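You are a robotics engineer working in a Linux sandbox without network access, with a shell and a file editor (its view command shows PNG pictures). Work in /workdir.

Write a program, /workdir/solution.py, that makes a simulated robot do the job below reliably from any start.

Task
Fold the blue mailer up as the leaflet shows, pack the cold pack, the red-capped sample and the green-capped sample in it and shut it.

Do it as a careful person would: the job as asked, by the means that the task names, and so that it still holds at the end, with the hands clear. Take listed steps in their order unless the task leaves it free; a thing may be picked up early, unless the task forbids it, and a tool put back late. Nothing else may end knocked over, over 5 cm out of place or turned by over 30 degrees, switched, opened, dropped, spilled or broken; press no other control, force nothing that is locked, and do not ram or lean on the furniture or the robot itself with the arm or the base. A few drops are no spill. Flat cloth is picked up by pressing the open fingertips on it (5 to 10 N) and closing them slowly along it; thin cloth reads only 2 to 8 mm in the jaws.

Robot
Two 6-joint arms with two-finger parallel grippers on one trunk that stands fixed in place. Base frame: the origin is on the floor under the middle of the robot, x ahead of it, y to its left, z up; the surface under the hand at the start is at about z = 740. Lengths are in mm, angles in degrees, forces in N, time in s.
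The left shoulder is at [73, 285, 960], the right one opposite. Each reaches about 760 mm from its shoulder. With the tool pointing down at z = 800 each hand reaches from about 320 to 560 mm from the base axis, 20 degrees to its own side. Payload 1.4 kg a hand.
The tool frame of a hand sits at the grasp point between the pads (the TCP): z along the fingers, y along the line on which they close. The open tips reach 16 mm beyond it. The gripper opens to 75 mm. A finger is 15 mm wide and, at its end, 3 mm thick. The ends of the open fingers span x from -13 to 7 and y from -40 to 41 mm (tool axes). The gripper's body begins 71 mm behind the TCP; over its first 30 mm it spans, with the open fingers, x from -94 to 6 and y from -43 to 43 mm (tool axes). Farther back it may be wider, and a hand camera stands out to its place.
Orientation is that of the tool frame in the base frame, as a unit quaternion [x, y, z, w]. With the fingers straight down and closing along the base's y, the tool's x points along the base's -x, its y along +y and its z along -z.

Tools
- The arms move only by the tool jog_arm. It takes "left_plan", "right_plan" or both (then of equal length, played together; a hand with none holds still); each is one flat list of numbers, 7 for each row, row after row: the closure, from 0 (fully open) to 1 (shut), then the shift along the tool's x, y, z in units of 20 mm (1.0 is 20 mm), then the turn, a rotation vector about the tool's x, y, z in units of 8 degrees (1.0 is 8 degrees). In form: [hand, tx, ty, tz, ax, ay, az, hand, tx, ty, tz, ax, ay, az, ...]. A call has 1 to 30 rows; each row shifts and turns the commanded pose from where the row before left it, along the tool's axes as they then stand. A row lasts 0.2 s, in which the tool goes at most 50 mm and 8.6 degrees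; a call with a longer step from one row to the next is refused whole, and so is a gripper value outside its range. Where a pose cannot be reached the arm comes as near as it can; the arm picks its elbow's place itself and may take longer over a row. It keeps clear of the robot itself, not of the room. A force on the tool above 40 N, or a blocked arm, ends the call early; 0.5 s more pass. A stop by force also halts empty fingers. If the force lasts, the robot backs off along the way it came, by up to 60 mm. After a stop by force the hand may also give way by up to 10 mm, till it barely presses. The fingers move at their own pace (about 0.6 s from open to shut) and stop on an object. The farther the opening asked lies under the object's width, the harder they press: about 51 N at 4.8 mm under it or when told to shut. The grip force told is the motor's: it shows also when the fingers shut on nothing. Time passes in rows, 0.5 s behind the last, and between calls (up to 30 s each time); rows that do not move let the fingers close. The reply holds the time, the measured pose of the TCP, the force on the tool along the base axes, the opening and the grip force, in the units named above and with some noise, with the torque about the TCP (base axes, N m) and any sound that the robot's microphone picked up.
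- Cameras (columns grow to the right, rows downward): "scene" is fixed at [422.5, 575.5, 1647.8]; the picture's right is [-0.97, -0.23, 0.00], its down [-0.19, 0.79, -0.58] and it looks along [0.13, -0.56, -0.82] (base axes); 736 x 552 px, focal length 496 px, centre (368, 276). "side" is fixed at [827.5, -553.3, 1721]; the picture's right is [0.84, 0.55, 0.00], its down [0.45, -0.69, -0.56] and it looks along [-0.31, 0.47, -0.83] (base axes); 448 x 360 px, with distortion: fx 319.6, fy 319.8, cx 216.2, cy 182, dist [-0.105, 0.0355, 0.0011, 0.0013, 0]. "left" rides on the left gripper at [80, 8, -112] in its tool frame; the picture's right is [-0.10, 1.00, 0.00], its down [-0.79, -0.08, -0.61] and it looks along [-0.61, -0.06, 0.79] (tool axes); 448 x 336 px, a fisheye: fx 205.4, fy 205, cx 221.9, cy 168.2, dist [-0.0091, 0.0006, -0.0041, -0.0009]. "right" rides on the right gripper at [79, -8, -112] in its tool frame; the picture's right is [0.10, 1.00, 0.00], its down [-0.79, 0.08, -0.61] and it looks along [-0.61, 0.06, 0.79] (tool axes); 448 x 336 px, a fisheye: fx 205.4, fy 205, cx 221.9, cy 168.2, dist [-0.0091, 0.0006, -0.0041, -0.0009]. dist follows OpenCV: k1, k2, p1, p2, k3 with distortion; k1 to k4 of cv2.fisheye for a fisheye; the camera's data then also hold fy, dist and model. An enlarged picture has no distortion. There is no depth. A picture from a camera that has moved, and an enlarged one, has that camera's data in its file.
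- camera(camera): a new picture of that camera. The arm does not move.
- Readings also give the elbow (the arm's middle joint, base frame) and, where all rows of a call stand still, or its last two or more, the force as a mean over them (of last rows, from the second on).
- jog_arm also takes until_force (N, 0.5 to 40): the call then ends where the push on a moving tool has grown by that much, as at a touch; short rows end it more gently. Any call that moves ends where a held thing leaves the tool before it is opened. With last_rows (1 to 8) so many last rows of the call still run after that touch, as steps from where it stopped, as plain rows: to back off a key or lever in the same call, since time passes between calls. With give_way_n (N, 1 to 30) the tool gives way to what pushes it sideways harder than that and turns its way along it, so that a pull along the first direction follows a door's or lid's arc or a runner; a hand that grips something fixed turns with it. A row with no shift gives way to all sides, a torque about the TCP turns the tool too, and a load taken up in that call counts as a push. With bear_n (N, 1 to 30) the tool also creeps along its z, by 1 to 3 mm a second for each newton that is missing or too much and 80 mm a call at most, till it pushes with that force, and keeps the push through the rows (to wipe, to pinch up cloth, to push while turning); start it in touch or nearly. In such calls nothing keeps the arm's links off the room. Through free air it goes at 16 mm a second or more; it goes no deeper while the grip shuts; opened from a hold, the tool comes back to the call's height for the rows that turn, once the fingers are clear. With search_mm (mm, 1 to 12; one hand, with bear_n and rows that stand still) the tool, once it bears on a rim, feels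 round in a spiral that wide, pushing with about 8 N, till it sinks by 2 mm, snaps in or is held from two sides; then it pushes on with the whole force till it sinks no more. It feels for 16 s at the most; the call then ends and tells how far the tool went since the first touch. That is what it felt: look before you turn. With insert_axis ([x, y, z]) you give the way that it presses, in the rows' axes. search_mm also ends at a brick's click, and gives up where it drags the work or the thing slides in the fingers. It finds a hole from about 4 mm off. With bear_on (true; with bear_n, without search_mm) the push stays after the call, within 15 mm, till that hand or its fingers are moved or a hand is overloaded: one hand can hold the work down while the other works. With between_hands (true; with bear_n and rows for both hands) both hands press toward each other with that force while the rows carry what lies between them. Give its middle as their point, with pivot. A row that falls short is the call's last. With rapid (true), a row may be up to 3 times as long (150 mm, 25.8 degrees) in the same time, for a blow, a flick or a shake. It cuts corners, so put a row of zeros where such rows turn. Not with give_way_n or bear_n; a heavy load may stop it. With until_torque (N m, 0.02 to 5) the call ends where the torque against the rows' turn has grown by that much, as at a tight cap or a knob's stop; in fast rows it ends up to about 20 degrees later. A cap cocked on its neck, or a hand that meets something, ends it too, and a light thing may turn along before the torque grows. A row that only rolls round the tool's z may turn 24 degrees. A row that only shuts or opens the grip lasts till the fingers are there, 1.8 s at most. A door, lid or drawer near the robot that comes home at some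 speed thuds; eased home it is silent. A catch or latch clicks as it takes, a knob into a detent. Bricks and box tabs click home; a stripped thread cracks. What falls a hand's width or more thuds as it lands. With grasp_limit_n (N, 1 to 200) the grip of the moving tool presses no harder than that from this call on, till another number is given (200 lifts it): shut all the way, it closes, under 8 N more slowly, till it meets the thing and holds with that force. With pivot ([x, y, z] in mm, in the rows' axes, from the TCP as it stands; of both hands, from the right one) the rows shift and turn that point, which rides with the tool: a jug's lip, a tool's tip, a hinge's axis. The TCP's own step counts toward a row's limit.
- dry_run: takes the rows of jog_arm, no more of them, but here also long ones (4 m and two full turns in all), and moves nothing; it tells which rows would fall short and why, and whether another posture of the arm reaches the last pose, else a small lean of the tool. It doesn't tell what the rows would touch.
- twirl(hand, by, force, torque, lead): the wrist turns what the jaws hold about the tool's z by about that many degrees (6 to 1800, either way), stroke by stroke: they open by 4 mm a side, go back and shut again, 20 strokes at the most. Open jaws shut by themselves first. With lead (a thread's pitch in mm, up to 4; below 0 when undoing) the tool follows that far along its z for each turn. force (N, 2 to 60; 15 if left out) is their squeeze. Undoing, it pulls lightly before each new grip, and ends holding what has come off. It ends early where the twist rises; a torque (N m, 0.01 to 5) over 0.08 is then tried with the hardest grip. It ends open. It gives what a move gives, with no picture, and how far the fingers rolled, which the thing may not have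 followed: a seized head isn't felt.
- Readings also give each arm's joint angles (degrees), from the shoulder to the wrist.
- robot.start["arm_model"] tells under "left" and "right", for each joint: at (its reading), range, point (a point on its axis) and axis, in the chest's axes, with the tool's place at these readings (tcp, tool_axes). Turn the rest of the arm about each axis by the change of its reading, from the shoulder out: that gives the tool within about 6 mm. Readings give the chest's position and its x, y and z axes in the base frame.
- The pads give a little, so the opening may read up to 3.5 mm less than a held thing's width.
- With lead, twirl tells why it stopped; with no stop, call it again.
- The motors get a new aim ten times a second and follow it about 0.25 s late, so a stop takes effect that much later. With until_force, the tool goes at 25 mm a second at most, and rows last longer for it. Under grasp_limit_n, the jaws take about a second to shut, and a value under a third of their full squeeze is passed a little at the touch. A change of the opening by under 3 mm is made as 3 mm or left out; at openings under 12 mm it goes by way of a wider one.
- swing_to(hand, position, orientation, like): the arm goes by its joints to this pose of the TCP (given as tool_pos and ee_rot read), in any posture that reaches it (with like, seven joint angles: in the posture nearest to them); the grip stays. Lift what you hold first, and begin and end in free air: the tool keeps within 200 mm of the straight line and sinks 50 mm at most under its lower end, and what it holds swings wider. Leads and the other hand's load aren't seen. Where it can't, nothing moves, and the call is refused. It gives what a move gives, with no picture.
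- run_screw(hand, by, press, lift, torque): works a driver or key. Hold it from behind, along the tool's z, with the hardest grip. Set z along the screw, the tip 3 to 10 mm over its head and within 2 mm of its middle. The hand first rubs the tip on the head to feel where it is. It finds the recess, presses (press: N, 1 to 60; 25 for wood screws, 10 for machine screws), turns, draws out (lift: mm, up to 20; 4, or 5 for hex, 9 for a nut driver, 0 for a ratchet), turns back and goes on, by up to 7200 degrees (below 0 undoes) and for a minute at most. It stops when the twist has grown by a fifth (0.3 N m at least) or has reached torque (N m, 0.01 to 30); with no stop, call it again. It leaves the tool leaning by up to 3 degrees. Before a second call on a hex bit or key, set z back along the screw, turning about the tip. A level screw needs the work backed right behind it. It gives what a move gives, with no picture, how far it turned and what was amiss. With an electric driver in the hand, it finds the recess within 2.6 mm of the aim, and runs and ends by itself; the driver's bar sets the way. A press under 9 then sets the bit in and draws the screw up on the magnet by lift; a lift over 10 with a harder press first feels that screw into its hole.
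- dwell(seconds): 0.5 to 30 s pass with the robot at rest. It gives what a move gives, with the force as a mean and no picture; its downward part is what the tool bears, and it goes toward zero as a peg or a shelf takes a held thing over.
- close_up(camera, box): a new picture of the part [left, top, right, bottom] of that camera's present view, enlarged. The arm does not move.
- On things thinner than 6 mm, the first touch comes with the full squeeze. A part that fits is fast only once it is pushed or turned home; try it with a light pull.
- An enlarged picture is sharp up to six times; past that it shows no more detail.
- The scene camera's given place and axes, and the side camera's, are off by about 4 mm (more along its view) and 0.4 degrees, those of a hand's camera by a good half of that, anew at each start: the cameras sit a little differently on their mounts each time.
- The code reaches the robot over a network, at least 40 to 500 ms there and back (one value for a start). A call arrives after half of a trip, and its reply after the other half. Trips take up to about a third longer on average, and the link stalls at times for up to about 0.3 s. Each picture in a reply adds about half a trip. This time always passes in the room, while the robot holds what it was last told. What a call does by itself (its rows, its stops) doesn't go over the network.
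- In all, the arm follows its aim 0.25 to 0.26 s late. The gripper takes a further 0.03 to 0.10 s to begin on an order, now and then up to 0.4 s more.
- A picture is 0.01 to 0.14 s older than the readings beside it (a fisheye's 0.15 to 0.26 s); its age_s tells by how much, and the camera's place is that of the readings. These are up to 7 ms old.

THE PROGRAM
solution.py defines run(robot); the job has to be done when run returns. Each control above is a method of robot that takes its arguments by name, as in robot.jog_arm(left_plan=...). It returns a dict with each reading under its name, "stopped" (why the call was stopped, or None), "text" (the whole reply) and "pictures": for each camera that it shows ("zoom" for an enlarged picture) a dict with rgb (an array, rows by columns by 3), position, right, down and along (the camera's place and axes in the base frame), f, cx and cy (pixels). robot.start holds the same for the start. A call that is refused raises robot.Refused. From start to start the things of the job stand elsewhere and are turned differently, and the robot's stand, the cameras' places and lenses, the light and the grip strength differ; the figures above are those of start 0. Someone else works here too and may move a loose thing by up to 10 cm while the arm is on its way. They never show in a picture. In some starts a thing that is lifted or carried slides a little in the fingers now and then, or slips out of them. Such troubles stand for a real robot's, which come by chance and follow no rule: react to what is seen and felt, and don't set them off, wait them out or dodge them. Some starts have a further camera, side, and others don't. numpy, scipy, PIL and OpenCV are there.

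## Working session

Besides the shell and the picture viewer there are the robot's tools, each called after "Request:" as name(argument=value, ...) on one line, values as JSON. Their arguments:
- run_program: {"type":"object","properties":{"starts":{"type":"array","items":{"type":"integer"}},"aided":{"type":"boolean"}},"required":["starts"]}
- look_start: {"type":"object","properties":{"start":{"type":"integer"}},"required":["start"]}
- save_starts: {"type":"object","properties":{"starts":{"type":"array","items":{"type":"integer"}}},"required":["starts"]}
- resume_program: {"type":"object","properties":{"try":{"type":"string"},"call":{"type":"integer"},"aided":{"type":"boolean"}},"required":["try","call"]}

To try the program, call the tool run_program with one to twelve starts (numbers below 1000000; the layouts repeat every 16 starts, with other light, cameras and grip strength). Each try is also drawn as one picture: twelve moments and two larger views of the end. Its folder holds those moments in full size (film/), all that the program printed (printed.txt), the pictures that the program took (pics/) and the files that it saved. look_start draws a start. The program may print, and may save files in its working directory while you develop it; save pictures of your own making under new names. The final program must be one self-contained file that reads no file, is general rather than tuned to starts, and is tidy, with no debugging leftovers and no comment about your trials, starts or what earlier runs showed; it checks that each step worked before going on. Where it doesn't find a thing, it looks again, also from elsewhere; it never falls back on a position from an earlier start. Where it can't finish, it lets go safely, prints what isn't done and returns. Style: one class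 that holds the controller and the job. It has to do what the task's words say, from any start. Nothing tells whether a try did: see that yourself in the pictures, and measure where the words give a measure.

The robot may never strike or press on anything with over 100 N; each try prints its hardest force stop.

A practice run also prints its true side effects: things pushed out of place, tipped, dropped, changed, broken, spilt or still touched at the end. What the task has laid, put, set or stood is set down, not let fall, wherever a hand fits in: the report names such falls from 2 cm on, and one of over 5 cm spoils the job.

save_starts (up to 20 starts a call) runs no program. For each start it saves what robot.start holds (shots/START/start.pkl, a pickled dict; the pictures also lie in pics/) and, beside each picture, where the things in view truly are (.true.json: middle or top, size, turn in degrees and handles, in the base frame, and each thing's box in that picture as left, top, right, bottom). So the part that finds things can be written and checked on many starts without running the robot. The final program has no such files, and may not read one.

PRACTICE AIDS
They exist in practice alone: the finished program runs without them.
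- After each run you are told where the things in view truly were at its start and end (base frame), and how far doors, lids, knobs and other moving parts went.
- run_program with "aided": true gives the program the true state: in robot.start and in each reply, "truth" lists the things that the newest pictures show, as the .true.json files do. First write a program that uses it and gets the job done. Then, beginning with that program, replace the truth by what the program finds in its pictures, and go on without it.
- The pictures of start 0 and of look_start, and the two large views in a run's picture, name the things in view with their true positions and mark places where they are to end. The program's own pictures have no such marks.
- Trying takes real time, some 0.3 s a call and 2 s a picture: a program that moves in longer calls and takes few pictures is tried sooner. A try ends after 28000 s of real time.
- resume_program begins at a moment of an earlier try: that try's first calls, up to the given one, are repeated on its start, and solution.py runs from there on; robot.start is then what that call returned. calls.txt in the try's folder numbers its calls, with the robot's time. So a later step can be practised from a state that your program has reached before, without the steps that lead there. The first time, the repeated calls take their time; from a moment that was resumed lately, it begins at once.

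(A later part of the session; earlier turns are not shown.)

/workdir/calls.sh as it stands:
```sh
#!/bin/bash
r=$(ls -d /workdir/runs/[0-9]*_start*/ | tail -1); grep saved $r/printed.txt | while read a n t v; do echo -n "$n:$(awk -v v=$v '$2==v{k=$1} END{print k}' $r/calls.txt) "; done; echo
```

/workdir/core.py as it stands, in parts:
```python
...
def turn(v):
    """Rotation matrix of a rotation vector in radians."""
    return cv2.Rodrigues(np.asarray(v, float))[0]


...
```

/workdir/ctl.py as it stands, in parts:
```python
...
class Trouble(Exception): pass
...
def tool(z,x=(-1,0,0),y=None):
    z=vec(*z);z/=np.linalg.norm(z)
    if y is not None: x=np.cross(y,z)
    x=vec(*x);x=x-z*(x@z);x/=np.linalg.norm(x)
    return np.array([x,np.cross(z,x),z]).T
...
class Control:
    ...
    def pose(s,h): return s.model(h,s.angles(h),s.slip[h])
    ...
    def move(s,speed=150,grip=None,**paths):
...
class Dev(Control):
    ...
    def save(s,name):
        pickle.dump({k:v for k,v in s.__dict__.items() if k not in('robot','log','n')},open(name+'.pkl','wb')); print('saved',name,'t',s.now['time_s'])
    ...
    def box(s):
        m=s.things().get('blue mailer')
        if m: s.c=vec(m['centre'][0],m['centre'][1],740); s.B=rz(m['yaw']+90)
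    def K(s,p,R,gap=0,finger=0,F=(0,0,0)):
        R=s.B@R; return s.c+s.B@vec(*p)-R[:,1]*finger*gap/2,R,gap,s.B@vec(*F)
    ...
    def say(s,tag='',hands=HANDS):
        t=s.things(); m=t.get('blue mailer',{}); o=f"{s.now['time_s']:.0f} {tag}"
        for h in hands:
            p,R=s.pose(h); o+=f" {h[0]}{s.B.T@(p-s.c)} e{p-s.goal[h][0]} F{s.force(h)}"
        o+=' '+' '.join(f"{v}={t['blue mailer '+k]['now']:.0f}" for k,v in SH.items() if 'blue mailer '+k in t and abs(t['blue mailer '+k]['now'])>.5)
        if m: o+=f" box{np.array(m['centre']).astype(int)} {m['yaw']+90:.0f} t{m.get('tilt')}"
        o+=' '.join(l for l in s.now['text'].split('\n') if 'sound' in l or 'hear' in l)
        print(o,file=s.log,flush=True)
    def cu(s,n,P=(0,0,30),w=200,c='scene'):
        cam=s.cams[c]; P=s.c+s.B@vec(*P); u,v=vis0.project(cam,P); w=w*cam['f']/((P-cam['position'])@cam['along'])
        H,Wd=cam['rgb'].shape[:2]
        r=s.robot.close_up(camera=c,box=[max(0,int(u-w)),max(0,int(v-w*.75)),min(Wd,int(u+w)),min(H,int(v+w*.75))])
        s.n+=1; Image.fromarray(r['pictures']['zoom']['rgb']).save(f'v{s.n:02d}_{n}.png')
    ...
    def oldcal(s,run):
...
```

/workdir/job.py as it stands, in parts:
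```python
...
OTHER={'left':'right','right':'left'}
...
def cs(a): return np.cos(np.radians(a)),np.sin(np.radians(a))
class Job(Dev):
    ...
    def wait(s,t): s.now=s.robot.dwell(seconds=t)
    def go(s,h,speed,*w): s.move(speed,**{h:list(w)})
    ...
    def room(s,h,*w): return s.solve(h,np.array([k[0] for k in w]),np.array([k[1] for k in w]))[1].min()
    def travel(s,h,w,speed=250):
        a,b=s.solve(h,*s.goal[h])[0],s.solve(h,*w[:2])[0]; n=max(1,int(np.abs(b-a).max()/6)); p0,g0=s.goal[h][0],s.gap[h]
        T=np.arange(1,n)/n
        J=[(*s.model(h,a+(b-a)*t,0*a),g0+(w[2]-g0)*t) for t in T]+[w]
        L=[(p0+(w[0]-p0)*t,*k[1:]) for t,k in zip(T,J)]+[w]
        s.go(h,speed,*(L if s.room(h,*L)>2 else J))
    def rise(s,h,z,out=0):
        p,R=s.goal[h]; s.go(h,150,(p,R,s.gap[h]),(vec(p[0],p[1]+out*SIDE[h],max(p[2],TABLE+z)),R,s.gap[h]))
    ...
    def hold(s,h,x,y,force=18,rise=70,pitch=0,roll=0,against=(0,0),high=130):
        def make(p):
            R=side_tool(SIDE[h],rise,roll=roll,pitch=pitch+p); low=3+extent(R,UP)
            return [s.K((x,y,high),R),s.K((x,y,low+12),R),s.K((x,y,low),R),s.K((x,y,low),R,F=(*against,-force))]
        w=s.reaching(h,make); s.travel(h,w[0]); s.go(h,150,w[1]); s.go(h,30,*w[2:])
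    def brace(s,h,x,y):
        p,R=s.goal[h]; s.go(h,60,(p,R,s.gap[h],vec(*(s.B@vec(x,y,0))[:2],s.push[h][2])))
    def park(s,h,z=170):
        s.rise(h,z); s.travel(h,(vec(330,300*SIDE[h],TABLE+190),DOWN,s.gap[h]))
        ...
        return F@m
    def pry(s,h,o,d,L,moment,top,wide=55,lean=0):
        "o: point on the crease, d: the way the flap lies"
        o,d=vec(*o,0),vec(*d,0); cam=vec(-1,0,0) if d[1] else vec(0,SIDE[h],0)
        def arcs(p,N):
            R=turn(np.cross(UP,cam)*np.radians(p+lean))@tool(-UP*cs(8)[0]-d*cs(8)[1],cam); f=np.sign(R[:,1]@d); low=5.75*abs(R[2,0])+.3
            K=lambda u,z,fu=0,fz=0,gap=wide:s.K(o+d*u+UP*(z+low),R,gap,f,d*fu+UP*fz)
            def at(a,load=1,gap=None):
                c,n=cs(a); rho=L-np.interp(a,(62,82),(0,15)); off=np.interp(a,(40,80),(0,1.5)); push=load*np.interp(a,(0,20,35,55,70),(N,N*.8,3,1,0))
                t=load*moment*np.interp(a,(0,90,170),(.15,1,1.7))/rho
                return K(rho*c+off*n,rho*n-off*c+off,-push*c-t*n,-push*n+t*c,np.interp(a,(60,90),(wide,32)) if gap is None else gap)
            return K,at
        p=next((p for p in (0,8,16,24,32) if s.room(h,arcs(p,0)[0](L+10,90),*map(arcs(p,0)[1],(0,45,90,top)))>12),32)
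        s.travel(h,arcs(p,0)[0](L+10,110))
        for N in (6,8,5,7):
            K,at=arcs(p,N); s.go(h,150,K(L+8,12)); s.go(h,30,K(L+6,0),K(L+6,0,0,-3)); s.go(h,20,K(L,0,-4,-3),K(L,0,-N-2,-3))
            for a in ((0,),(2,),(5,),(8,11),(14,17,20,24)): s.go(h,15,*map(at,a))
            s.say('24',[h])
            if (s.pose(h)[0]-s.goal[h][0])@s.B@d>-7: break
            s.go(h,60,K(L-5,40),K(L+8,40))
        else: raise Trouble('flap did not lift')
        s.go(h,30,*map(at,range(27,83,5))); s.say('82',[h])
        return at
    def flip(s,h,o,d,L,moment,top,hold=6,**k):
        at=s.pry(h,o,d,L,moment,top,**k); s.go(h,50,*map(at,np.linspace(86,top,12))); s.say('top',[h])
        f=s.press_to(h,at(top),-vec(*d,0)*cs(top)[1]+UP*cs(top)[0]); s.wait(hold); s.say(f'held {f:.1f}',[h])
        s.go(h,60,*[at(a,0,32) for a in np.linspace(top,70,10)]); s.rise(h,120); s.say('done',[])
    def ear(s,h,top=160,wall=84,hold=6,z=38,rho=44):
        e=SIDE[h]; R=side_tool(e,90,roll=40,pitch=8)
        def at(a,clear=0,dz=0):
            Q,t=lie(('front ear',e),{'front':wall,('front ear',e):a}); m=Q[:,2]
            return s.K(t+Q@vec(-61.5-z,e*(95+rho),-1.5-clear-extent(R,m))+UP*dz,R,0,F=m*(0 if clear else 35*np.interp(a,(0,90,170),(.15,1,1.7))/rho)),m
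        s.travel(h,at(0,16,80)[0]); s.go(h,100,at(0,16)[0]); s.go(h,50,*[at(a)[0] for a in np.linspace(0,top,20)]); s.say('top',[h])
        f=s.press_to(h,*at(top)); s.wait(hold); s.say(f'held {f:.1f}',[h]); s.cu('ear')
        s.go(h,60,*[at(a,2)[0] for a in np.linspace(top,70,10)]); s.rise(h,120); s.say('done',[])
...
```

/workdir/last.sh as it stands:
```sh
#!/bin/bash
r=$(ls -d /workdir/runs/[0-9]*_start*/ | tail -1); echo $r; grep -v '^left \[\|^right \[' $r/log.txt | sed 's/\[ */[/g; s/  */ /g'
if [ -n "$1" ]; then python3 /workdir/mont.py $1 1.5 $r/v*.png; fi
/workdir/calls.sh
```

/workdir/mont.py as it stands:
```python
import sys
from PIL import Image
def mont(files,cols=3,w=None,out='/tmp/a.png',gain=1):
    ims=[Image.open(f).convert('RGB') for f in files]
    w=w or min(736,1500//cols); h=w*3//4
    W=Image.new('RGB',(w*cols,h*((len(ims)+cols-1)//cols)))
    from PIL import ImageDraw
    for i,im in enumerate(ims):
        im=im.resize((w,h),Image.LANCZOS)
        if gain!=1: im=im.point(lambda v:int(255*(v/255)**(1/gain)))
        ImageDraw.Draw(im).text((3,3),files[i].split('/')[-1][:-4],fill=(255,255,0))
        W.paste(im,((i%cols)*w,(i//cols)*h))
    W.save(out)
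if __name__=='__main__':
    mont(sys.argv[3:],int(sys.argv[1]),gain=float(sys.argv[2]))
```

Request:
resume_program(try="030_start6", call=4, aided=true)

```text
start 6: the program ran to its end; ended at 36 s after 20 calls; force stops 0; side effects: lab box is still touched; picture: runs/031_start6/film.png
truly, at the start (base frame, mm): blue mailer middle [399.0, 61.0, 741.0], turned -90.0 degrees; cold pack middle [406.0, 515.0, 748.0], turned 102.0 degrees; blue mailer inside top [403.0, 61.0, 743.0], turned -90.0 degrees; red-capped sample middle [334.0, -288.0, 748.0], turned -31.0 degrees; green-capped sample middle [502.0, -273.0, 748.0], turned -165.0 degrees; blue mailer left front ear middle [302.0, 184.0, 741.0], turned to -0.0 degrees (shut 90.0, open 0.0); blue mailer right front ear middle [302.0, -62.0, 741.0], turned to -0.0 degrees (shut 90.0, open 0.0); blue mailer front wall middle [301.0, 61.0, 741.0], turned to 0.0 degrees (shut 90.0, open 0.0); blue mailer left outer wall middle [399.0, 196.0, 741.0], turned to 0.0 degrees (shut 90.0, open 0.0); blue mailer left wall top middle [399.0, 236.0, 741.0], turned to 0.0 degrees (shut 90.0, open 0.0); blue mailer right outer wall middle [399.0, -74.0, 741.0], turned to 0.0 degrees (shut 90.0, open 0.0); blue mailer right wall top middle [399.0, -114.0, 741.0], turned to 0.0 degrees (shut 90.0, open 0.0); blue mailer left inner wall middle [399.0, 275.0, 741.0], turned to 0.0 degrees (shut 90.0, open 0.0); blue mailer right inner wall middle [399.0, -153.0, 741.0], turned to 0.0 degrees (shut 90.0, open 0.0); blue mailer left back ear middle [496.0, 184.0, 741.0], turned to 0.0 degrees (shut 90.0, open 0.0); blue mailer back wall middle [497.0, 61.0, 741.0], turned to -0.0 degrees (shut 90.0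, open 0.0)
truly, at the end (base frame, mm): blue mailer middle [400.0, 61.0, 741.0], turned -91.0 degrees; cold pack middle [406.0, 515.0, 748.0], turned 102.0 degrees; blue mailer inside top [404.0, 61.0, 743.0], turned -91.0 degrees; red-capped sample middle [334.0, -288.0, 748.0], turned -31.0 degrees; green-capped sample middle [502.0, -273.0, 748.0], turned -165.0 degrees; blue mailer back wall middle [498.0, 60.0, 741.0], turned to 0.0 degrees (shut 90.0, open 0.0); blue mailer front wall middle [303.0, 62.0, 742.0], turned to 0.9 degrees (shut 90.0, open 0.0); blue mailer right back ear middle [496.0, -62.0, 742.0], turned to 0.0 degrees (shut 90.0, open 0.0); blue mailer left front ear middle [305.0, 185.0, 742.0], turned to 0.0 degrees (shut 90.0, open 0.0); blue mailer right outer wall middle [399.0, -74.0, 742.0], turned to 0.1 degrees (shut 90.0, open 0.0); blue mailer right wall top middle [399.0, -114.0, 742.0], turned to -0.0 degrees (shut 90.0, open 0.0); blue mailer lid middle [595.0, 60.0, 742.0], turned to -0.0 degrees (shut 90.0, open 0.0); blue mailer left outer wall middle [401.0, 196.0, 742.0], turned to 0.1 degrees (shut 90.0, open 0.0); blue mailer left back ear middle [498.0, 183.0, 742.0], turned to 0.0 degrees (shut 90.0, open 0.0); blue mailer right front ear middle [302.0, -60.0, 742.0], turned to 0.0 degrees (shut 90.0, open 0.0); blue mailer right lid wing middle [594.0, -55.0, 742.0], turned to 0.0 degrees (shut 90.0, open 0.0)
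truly, parts that move: blue mailer left front ear turns from 90 (shut) to 0 (open) degrees: -0 at the start, -0 to -0 on the way, 0 at the end; blue mailer right front ear turns from 90 (shut) to 0 (open) degrees: -0 at the start, -0 to -0 on the way, 0 at the end; blue mailer front wall turns from 90 (shut) to 0 (open) degrees: 0 at the start, 0 to 7.6 on the way, 0.9 at the end; blue mailer left outer wall turns from 90 (shut) to 0 (open) degrees: 0 at the start, 0 to 0.1 on the way, 0.1 at the end; blue mailer left wall top turns from 90 (shut) to 0 (open) degrees: 0 at the start, 0 to 0 on the way, -0 at the end; blue mailer right outer wall turns from 90 (shut) to 0 (open) degrees: 0 at the start, 0 to 0.1 on the way, 0.1 at the end; blue mailer right wall top turns from 90 (shut) to 0 (open) degrees: 0 at the start, 0 to 0 on the way, -0 at the end; blue mailer left inner wall turns from 90 (shut) to 0 (open) degrees: 0 at the start, 0 to 0 on the way, -0 at the end
```

```bash
cd /workdir; ./last.sh 2 | cut -c1-400
```

```text
/workdir/runs/031_start6/
0 h0.6 z0.2 e[4.7 2.5 0.2] [3.1 -1.1 5.5] [0.4 -1.4 -2. -4.3 3. 0.6] [-0.9 -1. -0.6 1. -1. -1. ] 69.2
2 h1.8 z1.5 e[5.1 2.6 -1.1] [2.9 -1.3 6.5] [0.3 -1.7 -2.1 -4.2 2.9 0.6] [-0.8 -1. -1. 1. -1. -0.9] 69.2
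5 h5.0 z4.7 e[4.8 2.7 -1.6] [2.8 -1.1 6.4] [0.4 -1.6 -2.3 -3.9 2.8 0.6] [-0.6 -1. -1. 1. -1. -0.7] 69.2
7 h6.6 z6.3 e[4.3 2. -2.6] [3. -0.8 5.2] [0.6 -1.7 -2.2 -3.7 2.7 0.9] [-0.3 -1. -1. 1. -1. -0.5] 69.2
9 h9.7 z9.3 e[4.3 2.2 -2.1] [3.5 -0.9 4.1] [0.6 -1.8 -1.8 -4.3 2.8 1. ] [0.1 -1. -1. 1. -1. -0.2] 69.2
11 h-0.0 z17.0 e[19.5 -8.2 3.1] [1.7 0.1 2.3] [0.5 -1.3 -1.2 -1.5 1.5 1. ] [0.5 -1. -1. 1. -1. 0.1] 68.8
0 h1.3 z1.4 e[4.5 2.3 1.4] [3.7 -1.3 2.9] [0.4 -1.6 -1.3 -5. 2.9 0.7] [-1. -1. -0.8 1. -1. -1. ] 69.2
2 h2.8 z3.3 e[4.5 2.3 0.7] [3.6 -1.2 3. ] [0.4 -1.7 -1.4 -4.8 2.8 0.7] [-0.8 -1. -1. 1. -1. -1. ] 69.2
5 h1.1 z11.3 e[18.3 -9.8 5. ] [2.1 0.2 0.2] [0.6 -1.6 -0.8 -1.6 1.3 0.9] [-0.5 -1. -1. 1. -1. -0.8] 68.8
```

View /tmp/a.png

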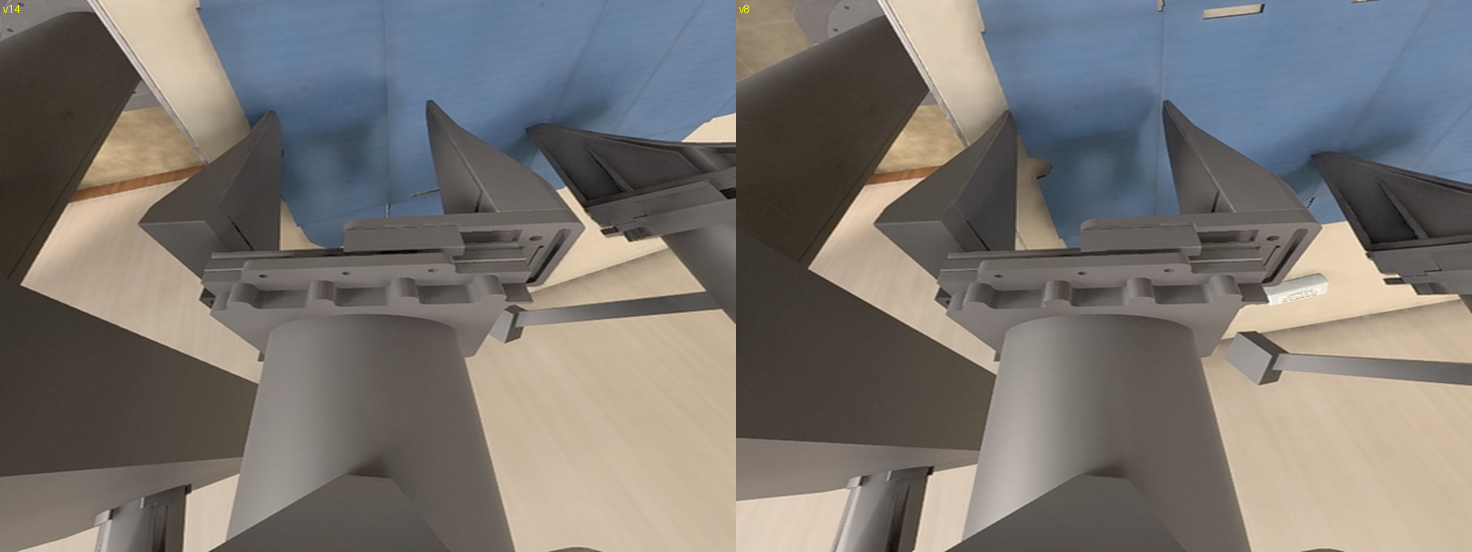

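```bash
cd /workdir
python3 - <<'E'
s=open('/workdir/job.py').read()
s+='''    def lift(s,h,name,top,pitch,x,a=(82,88),grip=10,hold=3):
        "raise a wall by its pinched ear"
        e=SIDE[h]; ear=name+' ear',e; p0=np.degrees(np.arcsin((s.B.T@s.goal[h][1])[0,2])); M=100
        def on(t,gap=0,load=1):
            k=t/top; Q,o=lie(ear,{name:t,ear:a[0]+(a[1]-a[0])*k}); p=p0+(pitch-p0)*k; n=e*-Q[:,2]; z=vec(cs(p)[1],0,-cs(p)[0]); z-=n*(z@n)
            R=tool(z,y=n*e*e); R=tool(z,y=n*np.sign(n[1])); P=o+Q@vec(x,e*143,0)
            r=(P-vec(np.sign(x)*61.5,P[1],1.5)); T=np.cross((0,-np.sign(x),0),r)/(r@r)
            return s.K(P+R[:,2]*6,R,gap,F=load*T*M*np.interp(t,(0,90),(.15,1)))
        s.go(h,40,on(0,30,0)); s.move(40,grip,**{h:[on(0,0,0)]}); s.wait(.6); s.say(f"pinched {s.now[h+'_finger_gap']} {s.now[h+'_finger_force']}",[h])
        for t0,t1 in((0,top/3),(top/3,top*2/3),(top*2/3,top)):
            s.go(h,30,*map(on,np.linspace(t0,t1,6))); s.say(f'{t1:.0f}',[h])
        s.wait(hold); return on
'''
open('/workdir/job.py','w').write(s)
E
cat > solution.py <<'E'
import sys; sys.path.insert(0,'/workdir')
from job import *
def run(robot):
    s=Job(robot); s.oldcal('005_start6'); K=s.K
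    try:
        s.travel('left',K((-60,260,150),DOWN,75))
        s.hold('right',-45,-25,18,against=(0,3)); s.save('s0')
        s.pry('left',(-82,95),(0,1),57.4,35,82); s.save('s1')
        on=s.lift('left','front',75,0,-98,a=(82,75)); s.cu('up'); s.go('left',40,on(60),on(48,0,0)); s.move(60,200,left=[on(48,30,0)]); s.wait(.5); s.rise('left',130); s.say('done',[]); s.cu('done'); s.save('s2')
    except Trouble as e: print(e)
E
```

```text
(no output)
```

Request:
run_program(starts=[6], aided=true)

```text
start 6: the program ran to its end; ended at 45 s after 27 calls; force stops 0; side effects: lab box is still touched; picture: runs/032_start6/film.png
truly, at the start (base frame, mm): blue mailer middle [399.0, 61.0, 741.0], turned -90.0 degrees; cold pack middle [406.0, 515.0, 748.0], turned 102.0 degrees; blue mailer inside top [403.0, 61.0, 743.0], turned -90.0 degrees; red-capped sample middle [334.0, -288.0, 748.0], turned -31.0 degrees; green-capped sample middle [502.0, -273.0, 748.0], turned -165.0 degrees; blue mailer left front ear middle [302.0, 184.0, 741.0], turned to -0.0 degrees (shut 90.0, open 0.0); blue mailer right front ear middle [302.0, -62.0, 741.0], turned to -0.0 degrees (shut 90.0, open 0.0); blue mailer front wall middle [301.0, 61.0, 741.0], turned to 0.0 degrees (shut 90.0, open 0.0); blue mailer left outer wall middle [399.0, 196.0, 741.0], turned to 0.0 degrees (shut 90.0, open 0.0); blue mailer left wall top middle [399.0, 236.0, 741.0], turned to 0.0 degrees (shut 90.0, open 0.0); blue mailer right outer wall middle [399.0, -74.0, 741.0], turned to 0.0 degrees (shut 90.0, open 0.0); blue mailer right wall top middle [399.0, -114.0, 741.0], turned to 0.0 degrees (shut 90.0, open 0.0); blue mailer left inner wall middle [399.0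, 275.0, 741.0], turned to 0.0 degrees (shut 90.0, open 0.0); blue mailer right inner wall middle [399.0, -153.0, 741.0], turned to 0.0 degrees (shut 90.0, open 0.0); blue mailer left back ear middle [496.0, 184.0, 741.0], turned to 0.0 degrees (shut 90.0, open 0.0); blue mailer back wall middle [497.0, 61.0, 741.0], turned to -0.0 degrees (shut 90.0, open 0.0)
truly, at the end (base frame, mm): blue mailer middle [399.0, 61.0, 741.0], turned -90.0 degrees; cold pack middle [406.0, 515.0, 748.0], turned 102.0 degrees; blue mailer inside top [403.0, 61.0, 743.0], turned -90.0 degrees; red-capped sample middle [334.0, -288.0, 748.0], turned -31.0 degrees; green-capped sample middle [502.0, -273.0, 748.0], turned -165.0 degrees; blue mailer front wall middle [301.0, 61.0, 741.0], turned to 0.0 degrees (shut 90.0, open 0.0); blue mailer right front ear middle [302.0, -61.0, 742.0], turned to 0.0 degrees (shut 90.0, open 0.0); blue mailer right outer wall middle [399.0, -74.0, 741.0], turned to 0.0 degrees (shut 90.0, open 0.0); blue mailer back wall middle [497.0, 62.0, 742.0], turned to -0.0 degrees (shut 90.0, open 0.0); blue mailer right wall top middle [399.0, -113.0, 742.0], turned to -0.0 degrees (shut 90.0, open 0.0); blue mailer left front ear middle [302.0, 184.0, 744.0], turned to 4.3 degrees (shut 90.0, open 0.0); blue mailer left outer wall middle [399.0, 197.0, 742.0], turned to 0.0 degrees (shut 90.0, open 0.0); blue mailer left wall top middle [399.0, 236.0, 742.0], turned to -0.0 degrees (shut 90.0, open 0.0); blue mailer right back ear middle [496.0, -61.0, 741.0], turned to 0.0 degrees (shut 90.0, open 0.0); blue mailer right inner wall middle [399.0, -153.0, 742.0], turned to -0.0 degrees (shut 90.0, open 0.0); blue mailer left inner wall middle [399.0, 276.0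, 742.0], turned to -0.0 degrees (shut 90.0, open 0.0)
truly, parts that move: blue mailer left front ear turns from 90 (shut) to 0 (open) degrees: -0 at the start, -0 to 10.6 on the way, 4.3 at the end; blue mailer right front ear turns from 90 (shut) to 0 (open) degrees: -0 at the start, -0 to -0 on the way, 0 at the end; blue mailer front wall turns from 90 (shut) to 0 (open) degrees: 0 at the start, 0 to 0 on the way, 0 at the end; blue mailer left outer wall turns from 90 (shut) to 0 (open) degrees: 0 at the start, 0 to 0 on the way, 0 at the end; blue mailer left wall top turns from 90 (shut) to 0 (open) degrees: 0 at the start, 0 to 0 on the way, -0 at the end; blue mailer right outer wall turns from 90 (shut) to 0 (open) degrees: 0 at the start, 0 to 0 on the way, 0 at the end; blue mailer right wall top turns from 90 (shut) to 0 (open) degrees: 0 at the start, 0 to 0 on the way, -0 at the end; blue mailer left inner wall turns from 90 (shut) to 0 (open) degrees: 0 at the start, 0 to 0 on the way, -0 at the end
saved s0 t 7.8
saved s1 t 23.8
saved s2 t 44.5
```

```bash
cd /workdir; ./last.sh 2 2>&1 | cut -c1-300
```

```text
/workdir/runs/032_start6/
21 24 l[-83.5 114.5 26.4] e[-1.5 -5.7 -1.1] F[0.2 -1.8 2.3] lfe=4 box[399 61 741] 0 t0
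24 82 l[-81.6 78.6 46.4] e[0.4 -4.9 0.2] F[0.3 -0.4 -0.5] lfe=4 box[399 61 741] 0 t0
29 pinched 0.0 2.8 l[-100. 100.6 42.3] e[-2. -0.3 -0.8] F[0.9 1.1 2.9] lfe=4 box[399 61 741] 0 t0
31 25 l[-71.7 101.5 51.3] e[2.8 -1.1 -2.5] F[0.1 1. 4.7] lfe=4 box[399 61 741] 0 t0
33 50 l[-42.5 103.3 52.9] e[6.5 -1.4 -0.8] F[0.1 1. 1.4] lfe=4 box[399 61 741] 0 t0
35 75 l[-17.2 106.2 41.4] e[8.9 -0.8 -1.4] F[-0.1 0.3 -0.7] lfe=4 box[399 61 741] 0 t0
44 done lfe=4 box[399 61 741] 0 t0
s0:4 s1:14 s2:26 
```

```bash
cd /workdir
python3 - <<'E'
s=open('/workdir/job.py').read()
i=s.index("        def arcs(p,N):"); j=s.index("    def flip(")
s=s[:i]+'''        def arcs(p,N,shift=0):
            R=turn(np.cross(UP,cam)*np.radians(p+lean))@tool(-UP*cs(8)[0]-d*cs(8)[1],cam); f=np.sign(R[:,1]@d); low=5.75*abs(R[2,0])+.3
            K=lambda u,z,fu=0,fz=0,gap=wide:s.K(o+d*u+UP*(z+low),R,gap,f,d*fu+UP*fz)
            def at(a,load=1,gap=None):
                c,n=cs(a); rho=L-np.interp(a,(62,82),(0,15))+shift*np.interp(a,(35,70),(1,0)); off=np.interp(a,(40,80),(0,1.5)); push=load*np.interp(a,(0,30,45,58,70),(N,N,3,1,0))
                t=load*moment*np.interp(a,(0,90,170),(.3,1,1.7))/rho
                return K(rho*c+off*n,rho*n-off*c+off,-push*c-t*n,-push*n+t*c,np.interp(a,(60,90),(wide,32)) if gap is None else gap)
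            return K,at
        p=next((p for p in (0,8,16,24,32) if s.room(h,arcs(p,0)[0](L+10,90),*map(arcs(p,0)[1],(0,45,90,top)))>12),32)
        s.travel(h,arcs(p,0)[0](L+10,110)); miss=lambda:(s.pose(h)[0]-s.goal[h][0])@s.B@d
        for N in (7,8,9,7):
            K,at=arcs(p,N); s.go(h,150,K(L+8,12)); s.go(h,30,K(L+6,0),K(L+6,0,0,-3)); s.go(h,20,K(L,0,-4,-3),K(L,0,-N-2,-3))
            K,at=arcs(p,N,miss()); s.say('in',[h])
            s.go(h,20,*map(at,range(0,31,3))); s.say('30',[h])
            if miss()>-6: break
            s.go(h,60,K(L-5,45),K(L+8,45))
        else: raise Trouble('flap did not lift')
        s.go(h,30,*map(at,range(32,83,5))); s.say('82',[h])
        return at
'''+s[j:]
open('/workdir/job.py','w').write(s)
E

```

```text
(no output)
```

Request:
run_program(starts=[6], aided=true)

```text
start 6: the program ran to its end; ended at 41 s after 23 calls; force stops 0; side effects: lab box is still touched; picture: runs/033_start6/film.png
truly, at the start (base frame, mm): blue mailer middle [399.0, 61.0, 741.0], turned -90.0 degrees; cold pack middle [406.0, 515.0, 748.0], turned 102.0 degrees; blue mailer inside top [403.0, 61.0, 743.0], turned -90.0 degrees; red-capped sample middle [334.0, -288.0, 748.0], turned -31.0 degrees; green-capped sample middle [502.0, -273.0, 748.0], turned -165.0 degrees; blue mailer left front ear middle [302.0, 184.0, 741.0], turned to -0.0 degrees (shut 90.0, open 0.0); blue mailer right front ear middle [302.0, -62.0, 741.0], turned to -0.0 degrees (shut 90.0, open 0.0); blue mailer front wall middle [301.0, 61.0, 741.0], turned to 0.0 degrees (shut 90.0, open 0.0); blue mailer left outer wall middle [399.0, 196.0, 741.0], turned to 0.0 degrees (shut 90.0, open 0.0); blue mailer left wall top middle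 [399.0, 236.0, 741.0], turned to 0.0 degrees (shut 90.0, open 0.0); blue mailer right outer wall middle [399.0, -74.0, 741.0], turned to 0.0 degrees (shut 90.0, open 0.0); blue mailer right wall top middle [399.0, -114.0, 741.0], turned to 0.0 degrees (shut 90.0, open 0.0); blue mailer left inner wall middle [399.0, 275.0, 741.0], turned to 0.0 degrees (shut 90.0, open 0.0); blue mailer right inner wall middle [399.0, -153.0, 741.0], turned to 0.0 degrees (shut 90.0, open 0.0); blue mailer left back ear middle [496.0, 184.0, 741.0], turned to 0.0 degrees (shut 90.0, open 0.0); blue mailer back wall middle [497.0, 61.0, 741.0], turned to -0.0 degrees (shut 90.0, open 0.0)
truly, at the end (base frame, mm): blue mailer middle [399.0, 61.0, 741.0], turned -90.0 degrees; cold pack middle [406.0, 515.0, 748.0], turned 102.0 degrees; blue mailer inside top [403.0, 61.0, 743.0], turned -90.0 degrees; red-capped sample middle [334.0, -288.0, 748.0], turned -31.0 degrees; green-capped sample middle [502.0, -273.0, 748.0], turned -165.0 degrees; blue mailer front wall middle [301.0, 61.0, 741.0], turned to 0.0 degrees (shut 90.0, open 0.0); blue mailer right front ear middle [302.0, -61.0, 742.0], turned to 0.0 degrees (shut 90.0, open 0.0); blue mailer right outer wall middle [399.0, -74.0, 741.0], turned to 0.0 degrees (shut 90.0, open 0.0); blue mailer left front ear middle [302.0, 184.0, 747.0], turned to 10.8 degrees (shut 90.0, open 0.0); blue mailer back wall middle [497.0, 61.0, 742.0], turned to -0.0 degrees (shut 90.0, open 0.0); blue mailer right wall top middle [399.0, -113.0, 742.0], turned to -0.0 degrees (shut 90.0, open 0.0); blue mailer left outer wall middle [399.0, 196.0, 742.0], turned to 0.0 degrees (shut 90.0, open 0.0); blue mailer left wall top middle [399.0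, 236.0, 742.0], turned to -0.0 degrees (shut 90.0, open 0.0); blue mailer right back ear middle [496.0, -61.0, 741.0], turned to 0.0 degrees (shut 90.0, open 0.0); blue mailer right inner wall middle [399.0, -153.0, 742.0], turned to -0.0 degrees (shut 90.0, open 0.0); blue mailer left inner wall middle [399.0, 276.0, 742.0], turned to -0.0 degrees (shut 90.0, open 0.0)
truly, parts that move: blue mailer left front ear turns from 90 (shut) to 0 (open) degrees: -0 at the start, -0 to 25.8 on the way, 10.8 at the end; blue mailer right front ear turns from 90 (shut) to 0 (open) degrees: -0 at the start, -0 to -0 on the way, 0 at the end; blue mailer front wall turns from 90 (shut) to 0 (open) degrees: 0 at the start, 0 to 0.1 on the way, 0 at the end; blue mailer left outer wall turns from 90 (shut) to 0 (open) degrees: 0 at the start, 0 to 0 on the way, 0 at the end; blue mailer left wall top turns from 90 (shut) to 0 (open) degrees: 0 at the start, 0 to 0 on the way, -0 at the end; blue mailer right outer wall turns from 90 (shut) to 0 (open) degrees: 0 at the start, 0 to 0 on the way, 0 at the end; blue mailer right wall top turns from 90 (shut) to 0 (open) degrees: 0 at the start, 0 to 0 on the way, -0 at the end; blue mailer left inner wall turns from 90 (shut) to 0 (open) degrees: 0 at the start, 0 to 0 on the way, -0 at the end
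saved s0 t 7.8
saved s1 t 20.0
saved s2 t 40.5
```

```bash
cd /workdir; ./last.sh 2 2>&1 | cut -c1-300
```

```text
/workdir/runs/033_start6/
14 in l[-83.6 122.8 3.2] e[-1.6 -2.3 -0.9] F[0.5 -9. -1.8] box[399 61 741] 0 t0
17 30 l[-83.6 117.9 27.8] e[-1.6 2.4 -3.8] F[-0.2 -5.9 -0.6] lfe=26 box[399 61 741] 0 t0
20 82 l[-80.3 81.2 45.8] e[1.7 -2.3 -0.5] F[0. -0.9 -0.5] lfe=11 box[399 61 741] 0 t0
25 pinched 0.0 2.1 l[-100.1 101.5 43.1] e[-2.1 0.7 -0. ] F[0.7 1. 2.6] lfe=11 box[399 61 741] 0 t0
27 25 l[-69.3 102. 52.9] e[5.3 -0.7 -0.9] F[-0.1 0.1 1.9] lfe=11 box[399 61 741] 0 t0
29 50 l[-41.5 103.6 53.5] e[7.4 -1.1 -0.2] F[0.2 0.6 0.2] lfe=11 box[399 61 741] 0 t0
31 75 l[-16.6 106.3 41.4] e[9.5 -0.7 -1.4] F[-0.2 0.1 -1.5] lfe=11 box[399 61 741] 0 t0
40 done lfe=11 box[399 61 741] 0 t0
s0:4 s1:10 s2:22 
```

```bash
cd /workdir; python3 - <<'E'
s=open('/workdir/job.py').read()
s=s.replace("rho=L-np.interp(a,(62,82),(0,15))+shift*np.interp(a,(35,70),(1,0));","rho=L+np.interp(a,(45,75),(shift,-15));").replace("np.interp(a,(0,30,45,58,70),(N,N,3,1,0))","np.interp(a,(48,75),(N,0))")
s=s.replace("s.go(h,30,*map(at,range(32,83,5))); s.say('82',[h])","for a in (40,50,60,70,82): s.go(h,30,at(a-7),at(a-3),at(a)); s.say(a,[h])")
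open('/workdir/job.py','w').write(s)
E

```

```text
(no output)
```

Request:
run_program(starts=[6], aided=true)

```text
start 6: the program ran to its end; ended at 45 s after 27 calls; force stops 0; side effects: lab box is still touched; picture: runs/034_start6/film.png
truly, at the start (base frame, mm): blue mailer middle [399.0, 61.0, 741.0], turned -90.0 degrees; cold pack middle [406.0, 515.0, 748.0], turned 102.0 degrees; blue mailer inside top [403.0, 61.0, 743.0], turned -90.0 degrees; red-capped sample middle [334.0, -288.0, 748.0], turned -31.0 degrees; green-capped sample middle [502.0, -273.0, 748.0], turned -165.0 degrees; blue mailer left front ear middle [302.0, 184.0, 741.0], turned to -0.0 degrees (shut 90.0, open 0.0); blue mailer right front ear middle [302.0, -62.0, 741.0], turned to -0.0 degrees (shut 90.0, open 0.0); blue mailer front wall middle [301.0, 61.0, 741.0], turned to 0.0 degrees (shut 90.0, open 0.0); blue mailer left outer wall middle [399.0, 196.0, 741.0], turned to 0.0 degrees (shut 90.0, open 0.0); blue mailer left wall top middle [399.0, 236.0, 741.0], turned to 0.0 degrees (shut 90.0, open 0.0); blue mailer right outer wall middle [399.0, -74.0, 741.0], turned to 0.0 degrees (shut 90.0, open 0.0); blue mailer right wall top middle [399.0, -114.0, 741.0], turned to 0.0 degrees (shut 90.0, open 0.0); blue mailer left inner wall middle [399.0, 275.0, 741.0], turned to 0.0 degrees (shut 90.0, open 0.0); blue mailer right inner wall middle [399.0, -153.0, 741.0], turned to 0.0 degrees (shut 90.0, open 0.0); blue mailer left back ear middle [496.0, 184.0, 741.0], turned to 0.0 degrees (shut 90.0, open 0.0); blue mailer back wall middle [497.0, 61.0, 741.0], turned to -0.0 degrees (shut 90.0, open 0.0)
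truly, at the end (base frame, mm): blue mailer middle [399.0, 61.0, 741.0], turned -90.0 degrees; cold pack middle [406.0, 515.0, 748.0], turned 102.0 degrees; blue mailer inside top [403.0, 61.0, 743.0], turned -90.0 degrees; red-capped sample middle [334.0, -288.0, 748.0], turned -31.0 degrees; green-capped sample middle [502.0, -273.0, 748.0], turned -165.0 degrees; blue mailer front wall middle [301.0, 61.0, 741.0], turned to 0.0 degrees (shut 90.0, open 0.0); blue mailer right front ear middle [302.0, -61.0, 742.0], turned to 0.0 degrees (shut 90.0, open 0.0); blue mailer right outer wall middle [399.0, -74.0, 741.0], turned to 0.0 degrees (shut 90.0, open 0.0); blue mailer left front ear middle [302.0, 180.0, 755.0], turned to 29.0 degrees (shut 90.0, open 0.0); blue mailer back wall middle [497.0, 61.0, 742.0], turned to -0.0 degrees (shut 90.0, open 0.0); blue mailer right wall top middle [399.0, -113.0, 742.0], turned to -0.0 degrees (shut 90.0, open 0.0); blue mailer left outer wall middle [399.0, 196.0, 742.0], turned to 0.0 degrees (shut 90.0, open 0.0); blue mailer right back ear middle [496.0, -61.0, 741.0], turned to 0.0 degrees (shut 90.0, open 0.0); blue mailer left wall top middle [399.0, 236.0, 742.0], turned to -0.0 degrees (shut 90.0, open 0.0); blue mailer right inner wall middle [399.0, -153.0, 742.0], turned to -0.0 degrees (shut 90.0, open 0.0); blue mailer left inner wall middle [399.0, 276.0, 742.0], turned to -0.0 degrees (shut 90.0, open 0.0)
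truly, parts that move: blue mailer left front ear turns from 90 (shut) to 0 (open) degrees: -0 at the start, -0 to 61.4 on the way, 29 at the end; blue mailer right front ear turns from 90 (shut) to 0 (open) degrees: -0 at the start, -0 to -0 on the way, 0 at the end; blue mailer front wall turns from 90 (shut) to 0 (open) degrees: 0 at the start, 0 to 0 on the way, 0 at the end; blue mailer left outer wall turns from 90 (shut) to 0 (open) degrees: 0 at the start, 0 to 0 on the way, 0 at the end; blue mailer left wall top turns from 90 (shut) to 0 (open) degrees: 0 at the start, 0 to 0 on the way, -0 at the end; blue mailer right outer wall turns from 90 (shut) to 0 (open) degrees: 0 at the start, 0 to 0 on the way, 0 at the end; blue mailer right wall top turns from 90 (shut) to 0 (open) degrees: 0 at the start, 0 to 0 on the way, -0 at the end; blue mailer left inner wall turns from 90 (shut) to 0 (open) degrees: 0 at the start, 0 to 0 on the way, -0 at the end
saved s0 t 7.8
saved s1 t 24.0
saved s2 t 44.4
```

```bash
cd /workdir; ./last.sh 2 2>&1 | cut -c1-300
```

```text
/workdir/runs/034_start6/
14 in l[-83.6 122.5 3.4] e[-1.6 -2.7 -0.7] F[0.3 -8.9 -2.2] box[399 61 741] 0 t0
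17 30 l[-83.3 117.5 28.5] e[-1.3 2.3 -3. ] F[-0.1 -5.8 0.4] lfe=27 box[399 61 741] 0 t0
18 40 l[-83.3 113.5 34.7] e[-1.3 3.8 -4.6] F[-0.1 -5.1 1.5] lfe=34 box[399 61 741] 0 t0
20 50 l[-83.3 109.4 39.7] e[-1.3 7.5 -5. ] F[-0.2 -4.9 0.3] lfe=41 box[399 61 741] 0 t0
21 60 l[-83.5 105.3 43.5] e[-1.5 12.6 -3.1] F[-0.3 -4.3 0.1] lfe=47 box[399 61 741] 0 t0
22 70 l[-83.7 103.8 47.3] e[-1.7 16. 1.2] F[-0.3 -4.4 -1.9] lfe=54 box[399 61 741] 0 t0
24 82 l[-83.6 102.1 50.5] e[-1.6 18.6 4.3] F[-0.3 -5.3 -3.7] lfe=61 box[399 61 741] 0 t0
29 pinched 0.0 9.0 l[-94.5 105.5 47.6] e[3.5 4.6 4.5] F[-0.1 -1. -1.2] lfe=29 box[399 61 741] 0 t0
31 25 l[-71.8 102.6 52.9] e[2.8 0. -0.9] F[0.1 0.5 3.7] lfe=29 box[399 61 741] 0 t0
33 50 l[-43. 103.5 52.1] e[6. -1.2 -1.6] F[0. 1.2 2.1] lfe=29 box[399 61 741] 0 t0
35 75 l[-18.3 106.2 41. ] e[7.8 -0.8 -1.8] F[-0.3 0.5 -0.5] lfe=29 box[399 61 741] 0 t0
44 done lfe=29 box[399 61 741] 0 t0
s0:4 s1:14 s2:26 
```

```bash
cd /workdir
python3 - <<'E'
s=open('/workdir/job.py').read()
i=s.index("    def brace("); j=s.index("    def park(")
s=s[:i]+'''    def braced(s,h,speed,*w):
        o=OTHER[h]; down=s.push[o][2]
        s.move(speed,**{h:list(w),o:[(*s.goal[o],s.gap[o],vec(*-.8*k[3][:2],down)) for k in w]})
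'''+s[j:]
i=s.index("    def pry("); j=s.index("    def flip(")
s=s[:i]+'''    def pry(s,h,o,d,L,moment,top,wide=55,lean=0):
        "o: point on the crease, d: the way the flap lies"
        o,d=vec(*o,0),vec(*d,0); cam=vec(-1,0,0) if d[1] else vec(0,SIDE[h],0)
        def K(u,z,fu=0,fz=0,gap=wide,tilt=8):
            R=turn(np.cross(UP,cam)*np.radians(p+lean))@tool(-UP*cs(tilt)[0]-d*cs(tilt)[1],cam)
            return s.K(o+d*u+UP*(z+5.75*abs(R[2,0])+.3),R,gap,np.sign(R[:,1]@d),d*fu+UP*fz)
        def at(a,load=1,gap=None):
            c,n=cs(a); t=load*moment*np.interp(a,(0,90,170),(.3,1,1.7))/(L-10); push=load*np.interp(a,(20,60),(2,0)); tilt=np.interp(a,(30,82),(16,8))
            b=cs(max(a,90-tilt)); deep=min(15,L*n-1)
            return K(L*c+1.5*n-deep*b[0],L*n+1.5-1.5*c-deep*b[1],-push*c-t*n,-push*n+t*c,np.interp(a,(60,90),(wide,32)) if gap is None else gap,tilt)
        for p in (0,8,16,24,32):
            if s.room(h,K(L+10,90),*map(at,(10,45,90,top)))>12: break
        s.travel(h,K(L+10,110)); miss=lambda:(s.pose(h)[0]-s.goal[h][0])@s.B@d
        for N in (7,8,9,7):
            s.go(h,150,K(L+8,12)); s.go(h,30,K(L+6,0),K(L+6,0,0,-3)); s.braced(h,20,K(L,0,-4,-3),K(L,0,-N-2,-3))
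            rho=L+miss(); s.say('in',[h]); arc=lambda a,N=N:K(rho*cs(a)[0],rho*cs(a)[1],-N*cs(a)[0],-N*cs(a)[1])
            s.braced(h,20,*map(arc,range(0,28,3))); s.say('27',[h])
            if miss()>-6: break
            s.braced(h,60,K(L-5,45),K(L+8,45))
        else: raise Trouble('flap did not lift')
        s.braced(h,25,*map(arc,range(30,55,3))); s.say('54',[h])
        s.braced(h,60,arc(54,0),K(rho*cs(54)[0]+10,rho*cs(54)[1]+8),K(L+10,L*.7),K(L+10,12,tilt=16)); s.say('rest',[])
        s.go(h,35,*map(at,range(12,83,5))); s.say('82',[h])
        return at
'''+s[j:]
open('/workdir/job.py','w').write(s)
E
cat > solution.py <<'E'
import sys; sys.path.insert(0,'/workdir')
from job import *
def run(robot):
    s=Job(robot); s.oldcal('005_start6'); K=s.K
    try:
        s.travel('left',K((-60,260,150),DOWN,75))
        s.hold('right',48,-20,20,roll=-35); s.save('s0')
        s.flip('left',(-61.5,40),(-1,0),73,100,142,wide=70); s.box(); s.save('s1')
        s.ear('left'); s.box(); s.save('s2')
        s.rise('right',20); s.hold('right',48,-35,high=25); s.flip('left',(82,95),(0,1),57.4,35,152); s.box(); s.save('s3'); s.cu('end')
    except Trouble as e: print(e)
E
```

```text
(no output)
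```

Request:
run_program(starts=[6], aided=true)

```text
start 6: the program ran to its end; ended at 28 s after 13 calls; force stops 0; side effects: lab box is still touched; picture: runs/035_start6/film.png
truly, at the start (base frame, mm): blue mailer middle [399.0, 61.0, 741.0], turned -90.0 degrees; cold pack middle [406.0, 515.0, 748.0], turned 102.0 degrees; blue mailer inside top [403.0, 61.0, 743.0], turned -90.0 degrees; red-capped sample middle [334.0, -288.0, 748.0], turned -31.0 degrees; green-capped sample middle [502.0, -273.0, 748.0], turned -165.0 degrees; blue mailer left front ear middle [302.0, 184.0, 741.0], turned to -0.0 degrees (shut 90.0, open 0.0); blue mailer right front ear middle [302.0, -62.0, 741.0], turned to -0.0 degrees (shut 90.0, open 0.0); blue mailer front wall middle [301.0, 61.0, 741.0], turned to 0.0 degrees (shut 90.0, open 0.0); blue mailer left outer wall middle [399.0, 196.0, 741.0], turned to 0.0 degrees (shut 90.0, open 0.0); blue mailer left wall top middle [399.0, 236.0, 741.0], turned to 0.0 degrees (shut 90.0, open 0.0); blue mailer right outer wall middle [399.0, -74.0, 741.0], turned to 0.0 degrees (shut 90.0, open 0.0); blue mailer right wall top middle [399.0, -114.0, 741.0], turned to 0.0 degrees (shut 90.0, open 0.0); blue mailer left inner wall middle [399.0, 275.0, 741.0], turned to 0.0 degrees (shut 90.0, open 0.0); blue mailer right inner wall middle [399.0, -153.0, 741.0], turned to 0.0 degrees (shut 90.0, open 0.0); blue mailer left back ear middle [496.0, 184.0, 741.0], turned to 0.0 degrees (shut 90.0, open 0.0); blue mailer back wall middle [497.0, 61.0, 741.0], turned to -0.0 degrees (shut 90.0, open 0.0)
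truly, at the end (base frame, mm): blue mailer middle [401.0, 62.0, 741.0], turned -90.0 degrees; cold pack middle [406.0, 515.0, 748.0], turned 102.0 degrees; blue mailer inside top [405.0, 62.0, 743.0], turned -90.0 degrees; red-capped sample middle [334.0, -288.0, 748.0], turned -31.0 degrees; green-capped sample middle [502.0, -273.0, 748.0], turned -165.0 degrees; blue mailer front wall middle [303.0, 62.0, 742.0], turned to 0.1 degrees (shut 90.0, open 0.0); blue mailer back wall middle [499.0, 62.0, 742.0], turned to 0.0 degrees (shut 90.0, open 0.0); blue mailer left front ear middle [304.0, 185.0, 742.0], turned to 0.0 degrees (shut 90.0, open 0.0); blue mailer right back ear middle [498.0, -60.0, 742.0], turned to 0.0 degrees (shut 90.0, open 0.0); blue mailer right outer wall middle [401.0, -73.0, 742.0], turned to 0.0 degrees (shut 90.0, open 0.0); blue mailer left outer wall middle [401.0, 197.0, 742.0], turned to 0.0 degrees (shut 90.0, open 0.0); blue mailer lid middle [595.0, 62.0, 742.0], turned to -0.0 degrees (shut 90.0, open 0.0); blue mailer right wall top middle [401.0, -113.0, 742.0], turned to -0.0 degrees (shut 90.0, open 0.0); blue mailer left back ear middle [498.0, 185.0, 742.0], turned to 0.0 degrees (shut 90.0, open 0.0); blue mailer right front ear middle [304.0, -60.0, 742.0], turned to 0.0 degrees (shut 90.0, open 0.0); blue mailer left wall top middle [401.0, 237.0, 742.0], turned to -0.0 degrees (shut 90.0, open 0.0)
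truly, parts that move: blue mailer left front ear turns from 90 (shut) to 0 (open) degrees: -0 at the start, -0 to -0 on the way, 0 at the end; blue mailer right front ear turns from 90 (shut) to 0 (open) degrees: -0 at the start, -0 to -0 on the way, 0 at the end; blue mailer front wall turns from 90 (shut) to 0 (open) degrees: 0 at the start, 0 to 0.1 on the way, 0.1 at the end; blue mailer left outer wall turns from 90 (shut) to 0 (open) degrees: 0 at the start, 0 to 0 on the way, 0 at the end; blue mailer left wall top turns from 90 (shut) to 0 (open) degrees: 0 at the start, 0 to 0 on the way, -0 at the end; blue mailer right outer wall turns from 90 (shut) to 0 (open) degrees: 0 at the start, 0 to 0 on the way, 0 at the end; blue mailer right wall top turns from 90 (shut) to 0 (open) degrees: 0 at the start, 0 to 0 on the way, -0 at the end; blue mailer left inner wall turns from 90 (shut) to 0 (open) degrees: 0 at the start, 0 to 0 on the way, -0 at the end
saved s0 t 8.6
stopped: stopped in row 5 (left hand): the arm was blocked (hand on something outside); the commanded pose is now the measured one
```

```bash
cd /workdir; ./last.sh 2 2>&1 | cut -c1-300
```

```text
/workdir/runs/035_start6/
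18 in l[-96.4 41.1 4.3] e[3.4 1.1 -0.9] F[8.6 -0.3 -0.8] box[399 61 741] 0 t0
21 27 l[-64.7 29.9 38.7] e[24.2 -10.1 1.9] F[0.6 0.4 3.8] box[399 61 741] 0 t0
Traceback (most recent call last):
  File "/workdir/mont.py", line 15, in <module>
    mont(sys.argv[3:],int(sys.argv[1]),gain=float(sys.argv[2]))
    ~~~~^^^^^^^^^^^^^^^^^^^^^^^^^^^^^^^^^^^^^^^^^^^^^^^^^^^^^^^
  File "/workdir/mont.py", line 4, in mont
    ims=[Image.open(f).convert('RGB') for f in files]
         ~~~~~~~~~~^^^
FileNotFoundError: [Errno 2] No such file or directory: '/workdir/runs/035_start6//v*.png'
s0:4 
```

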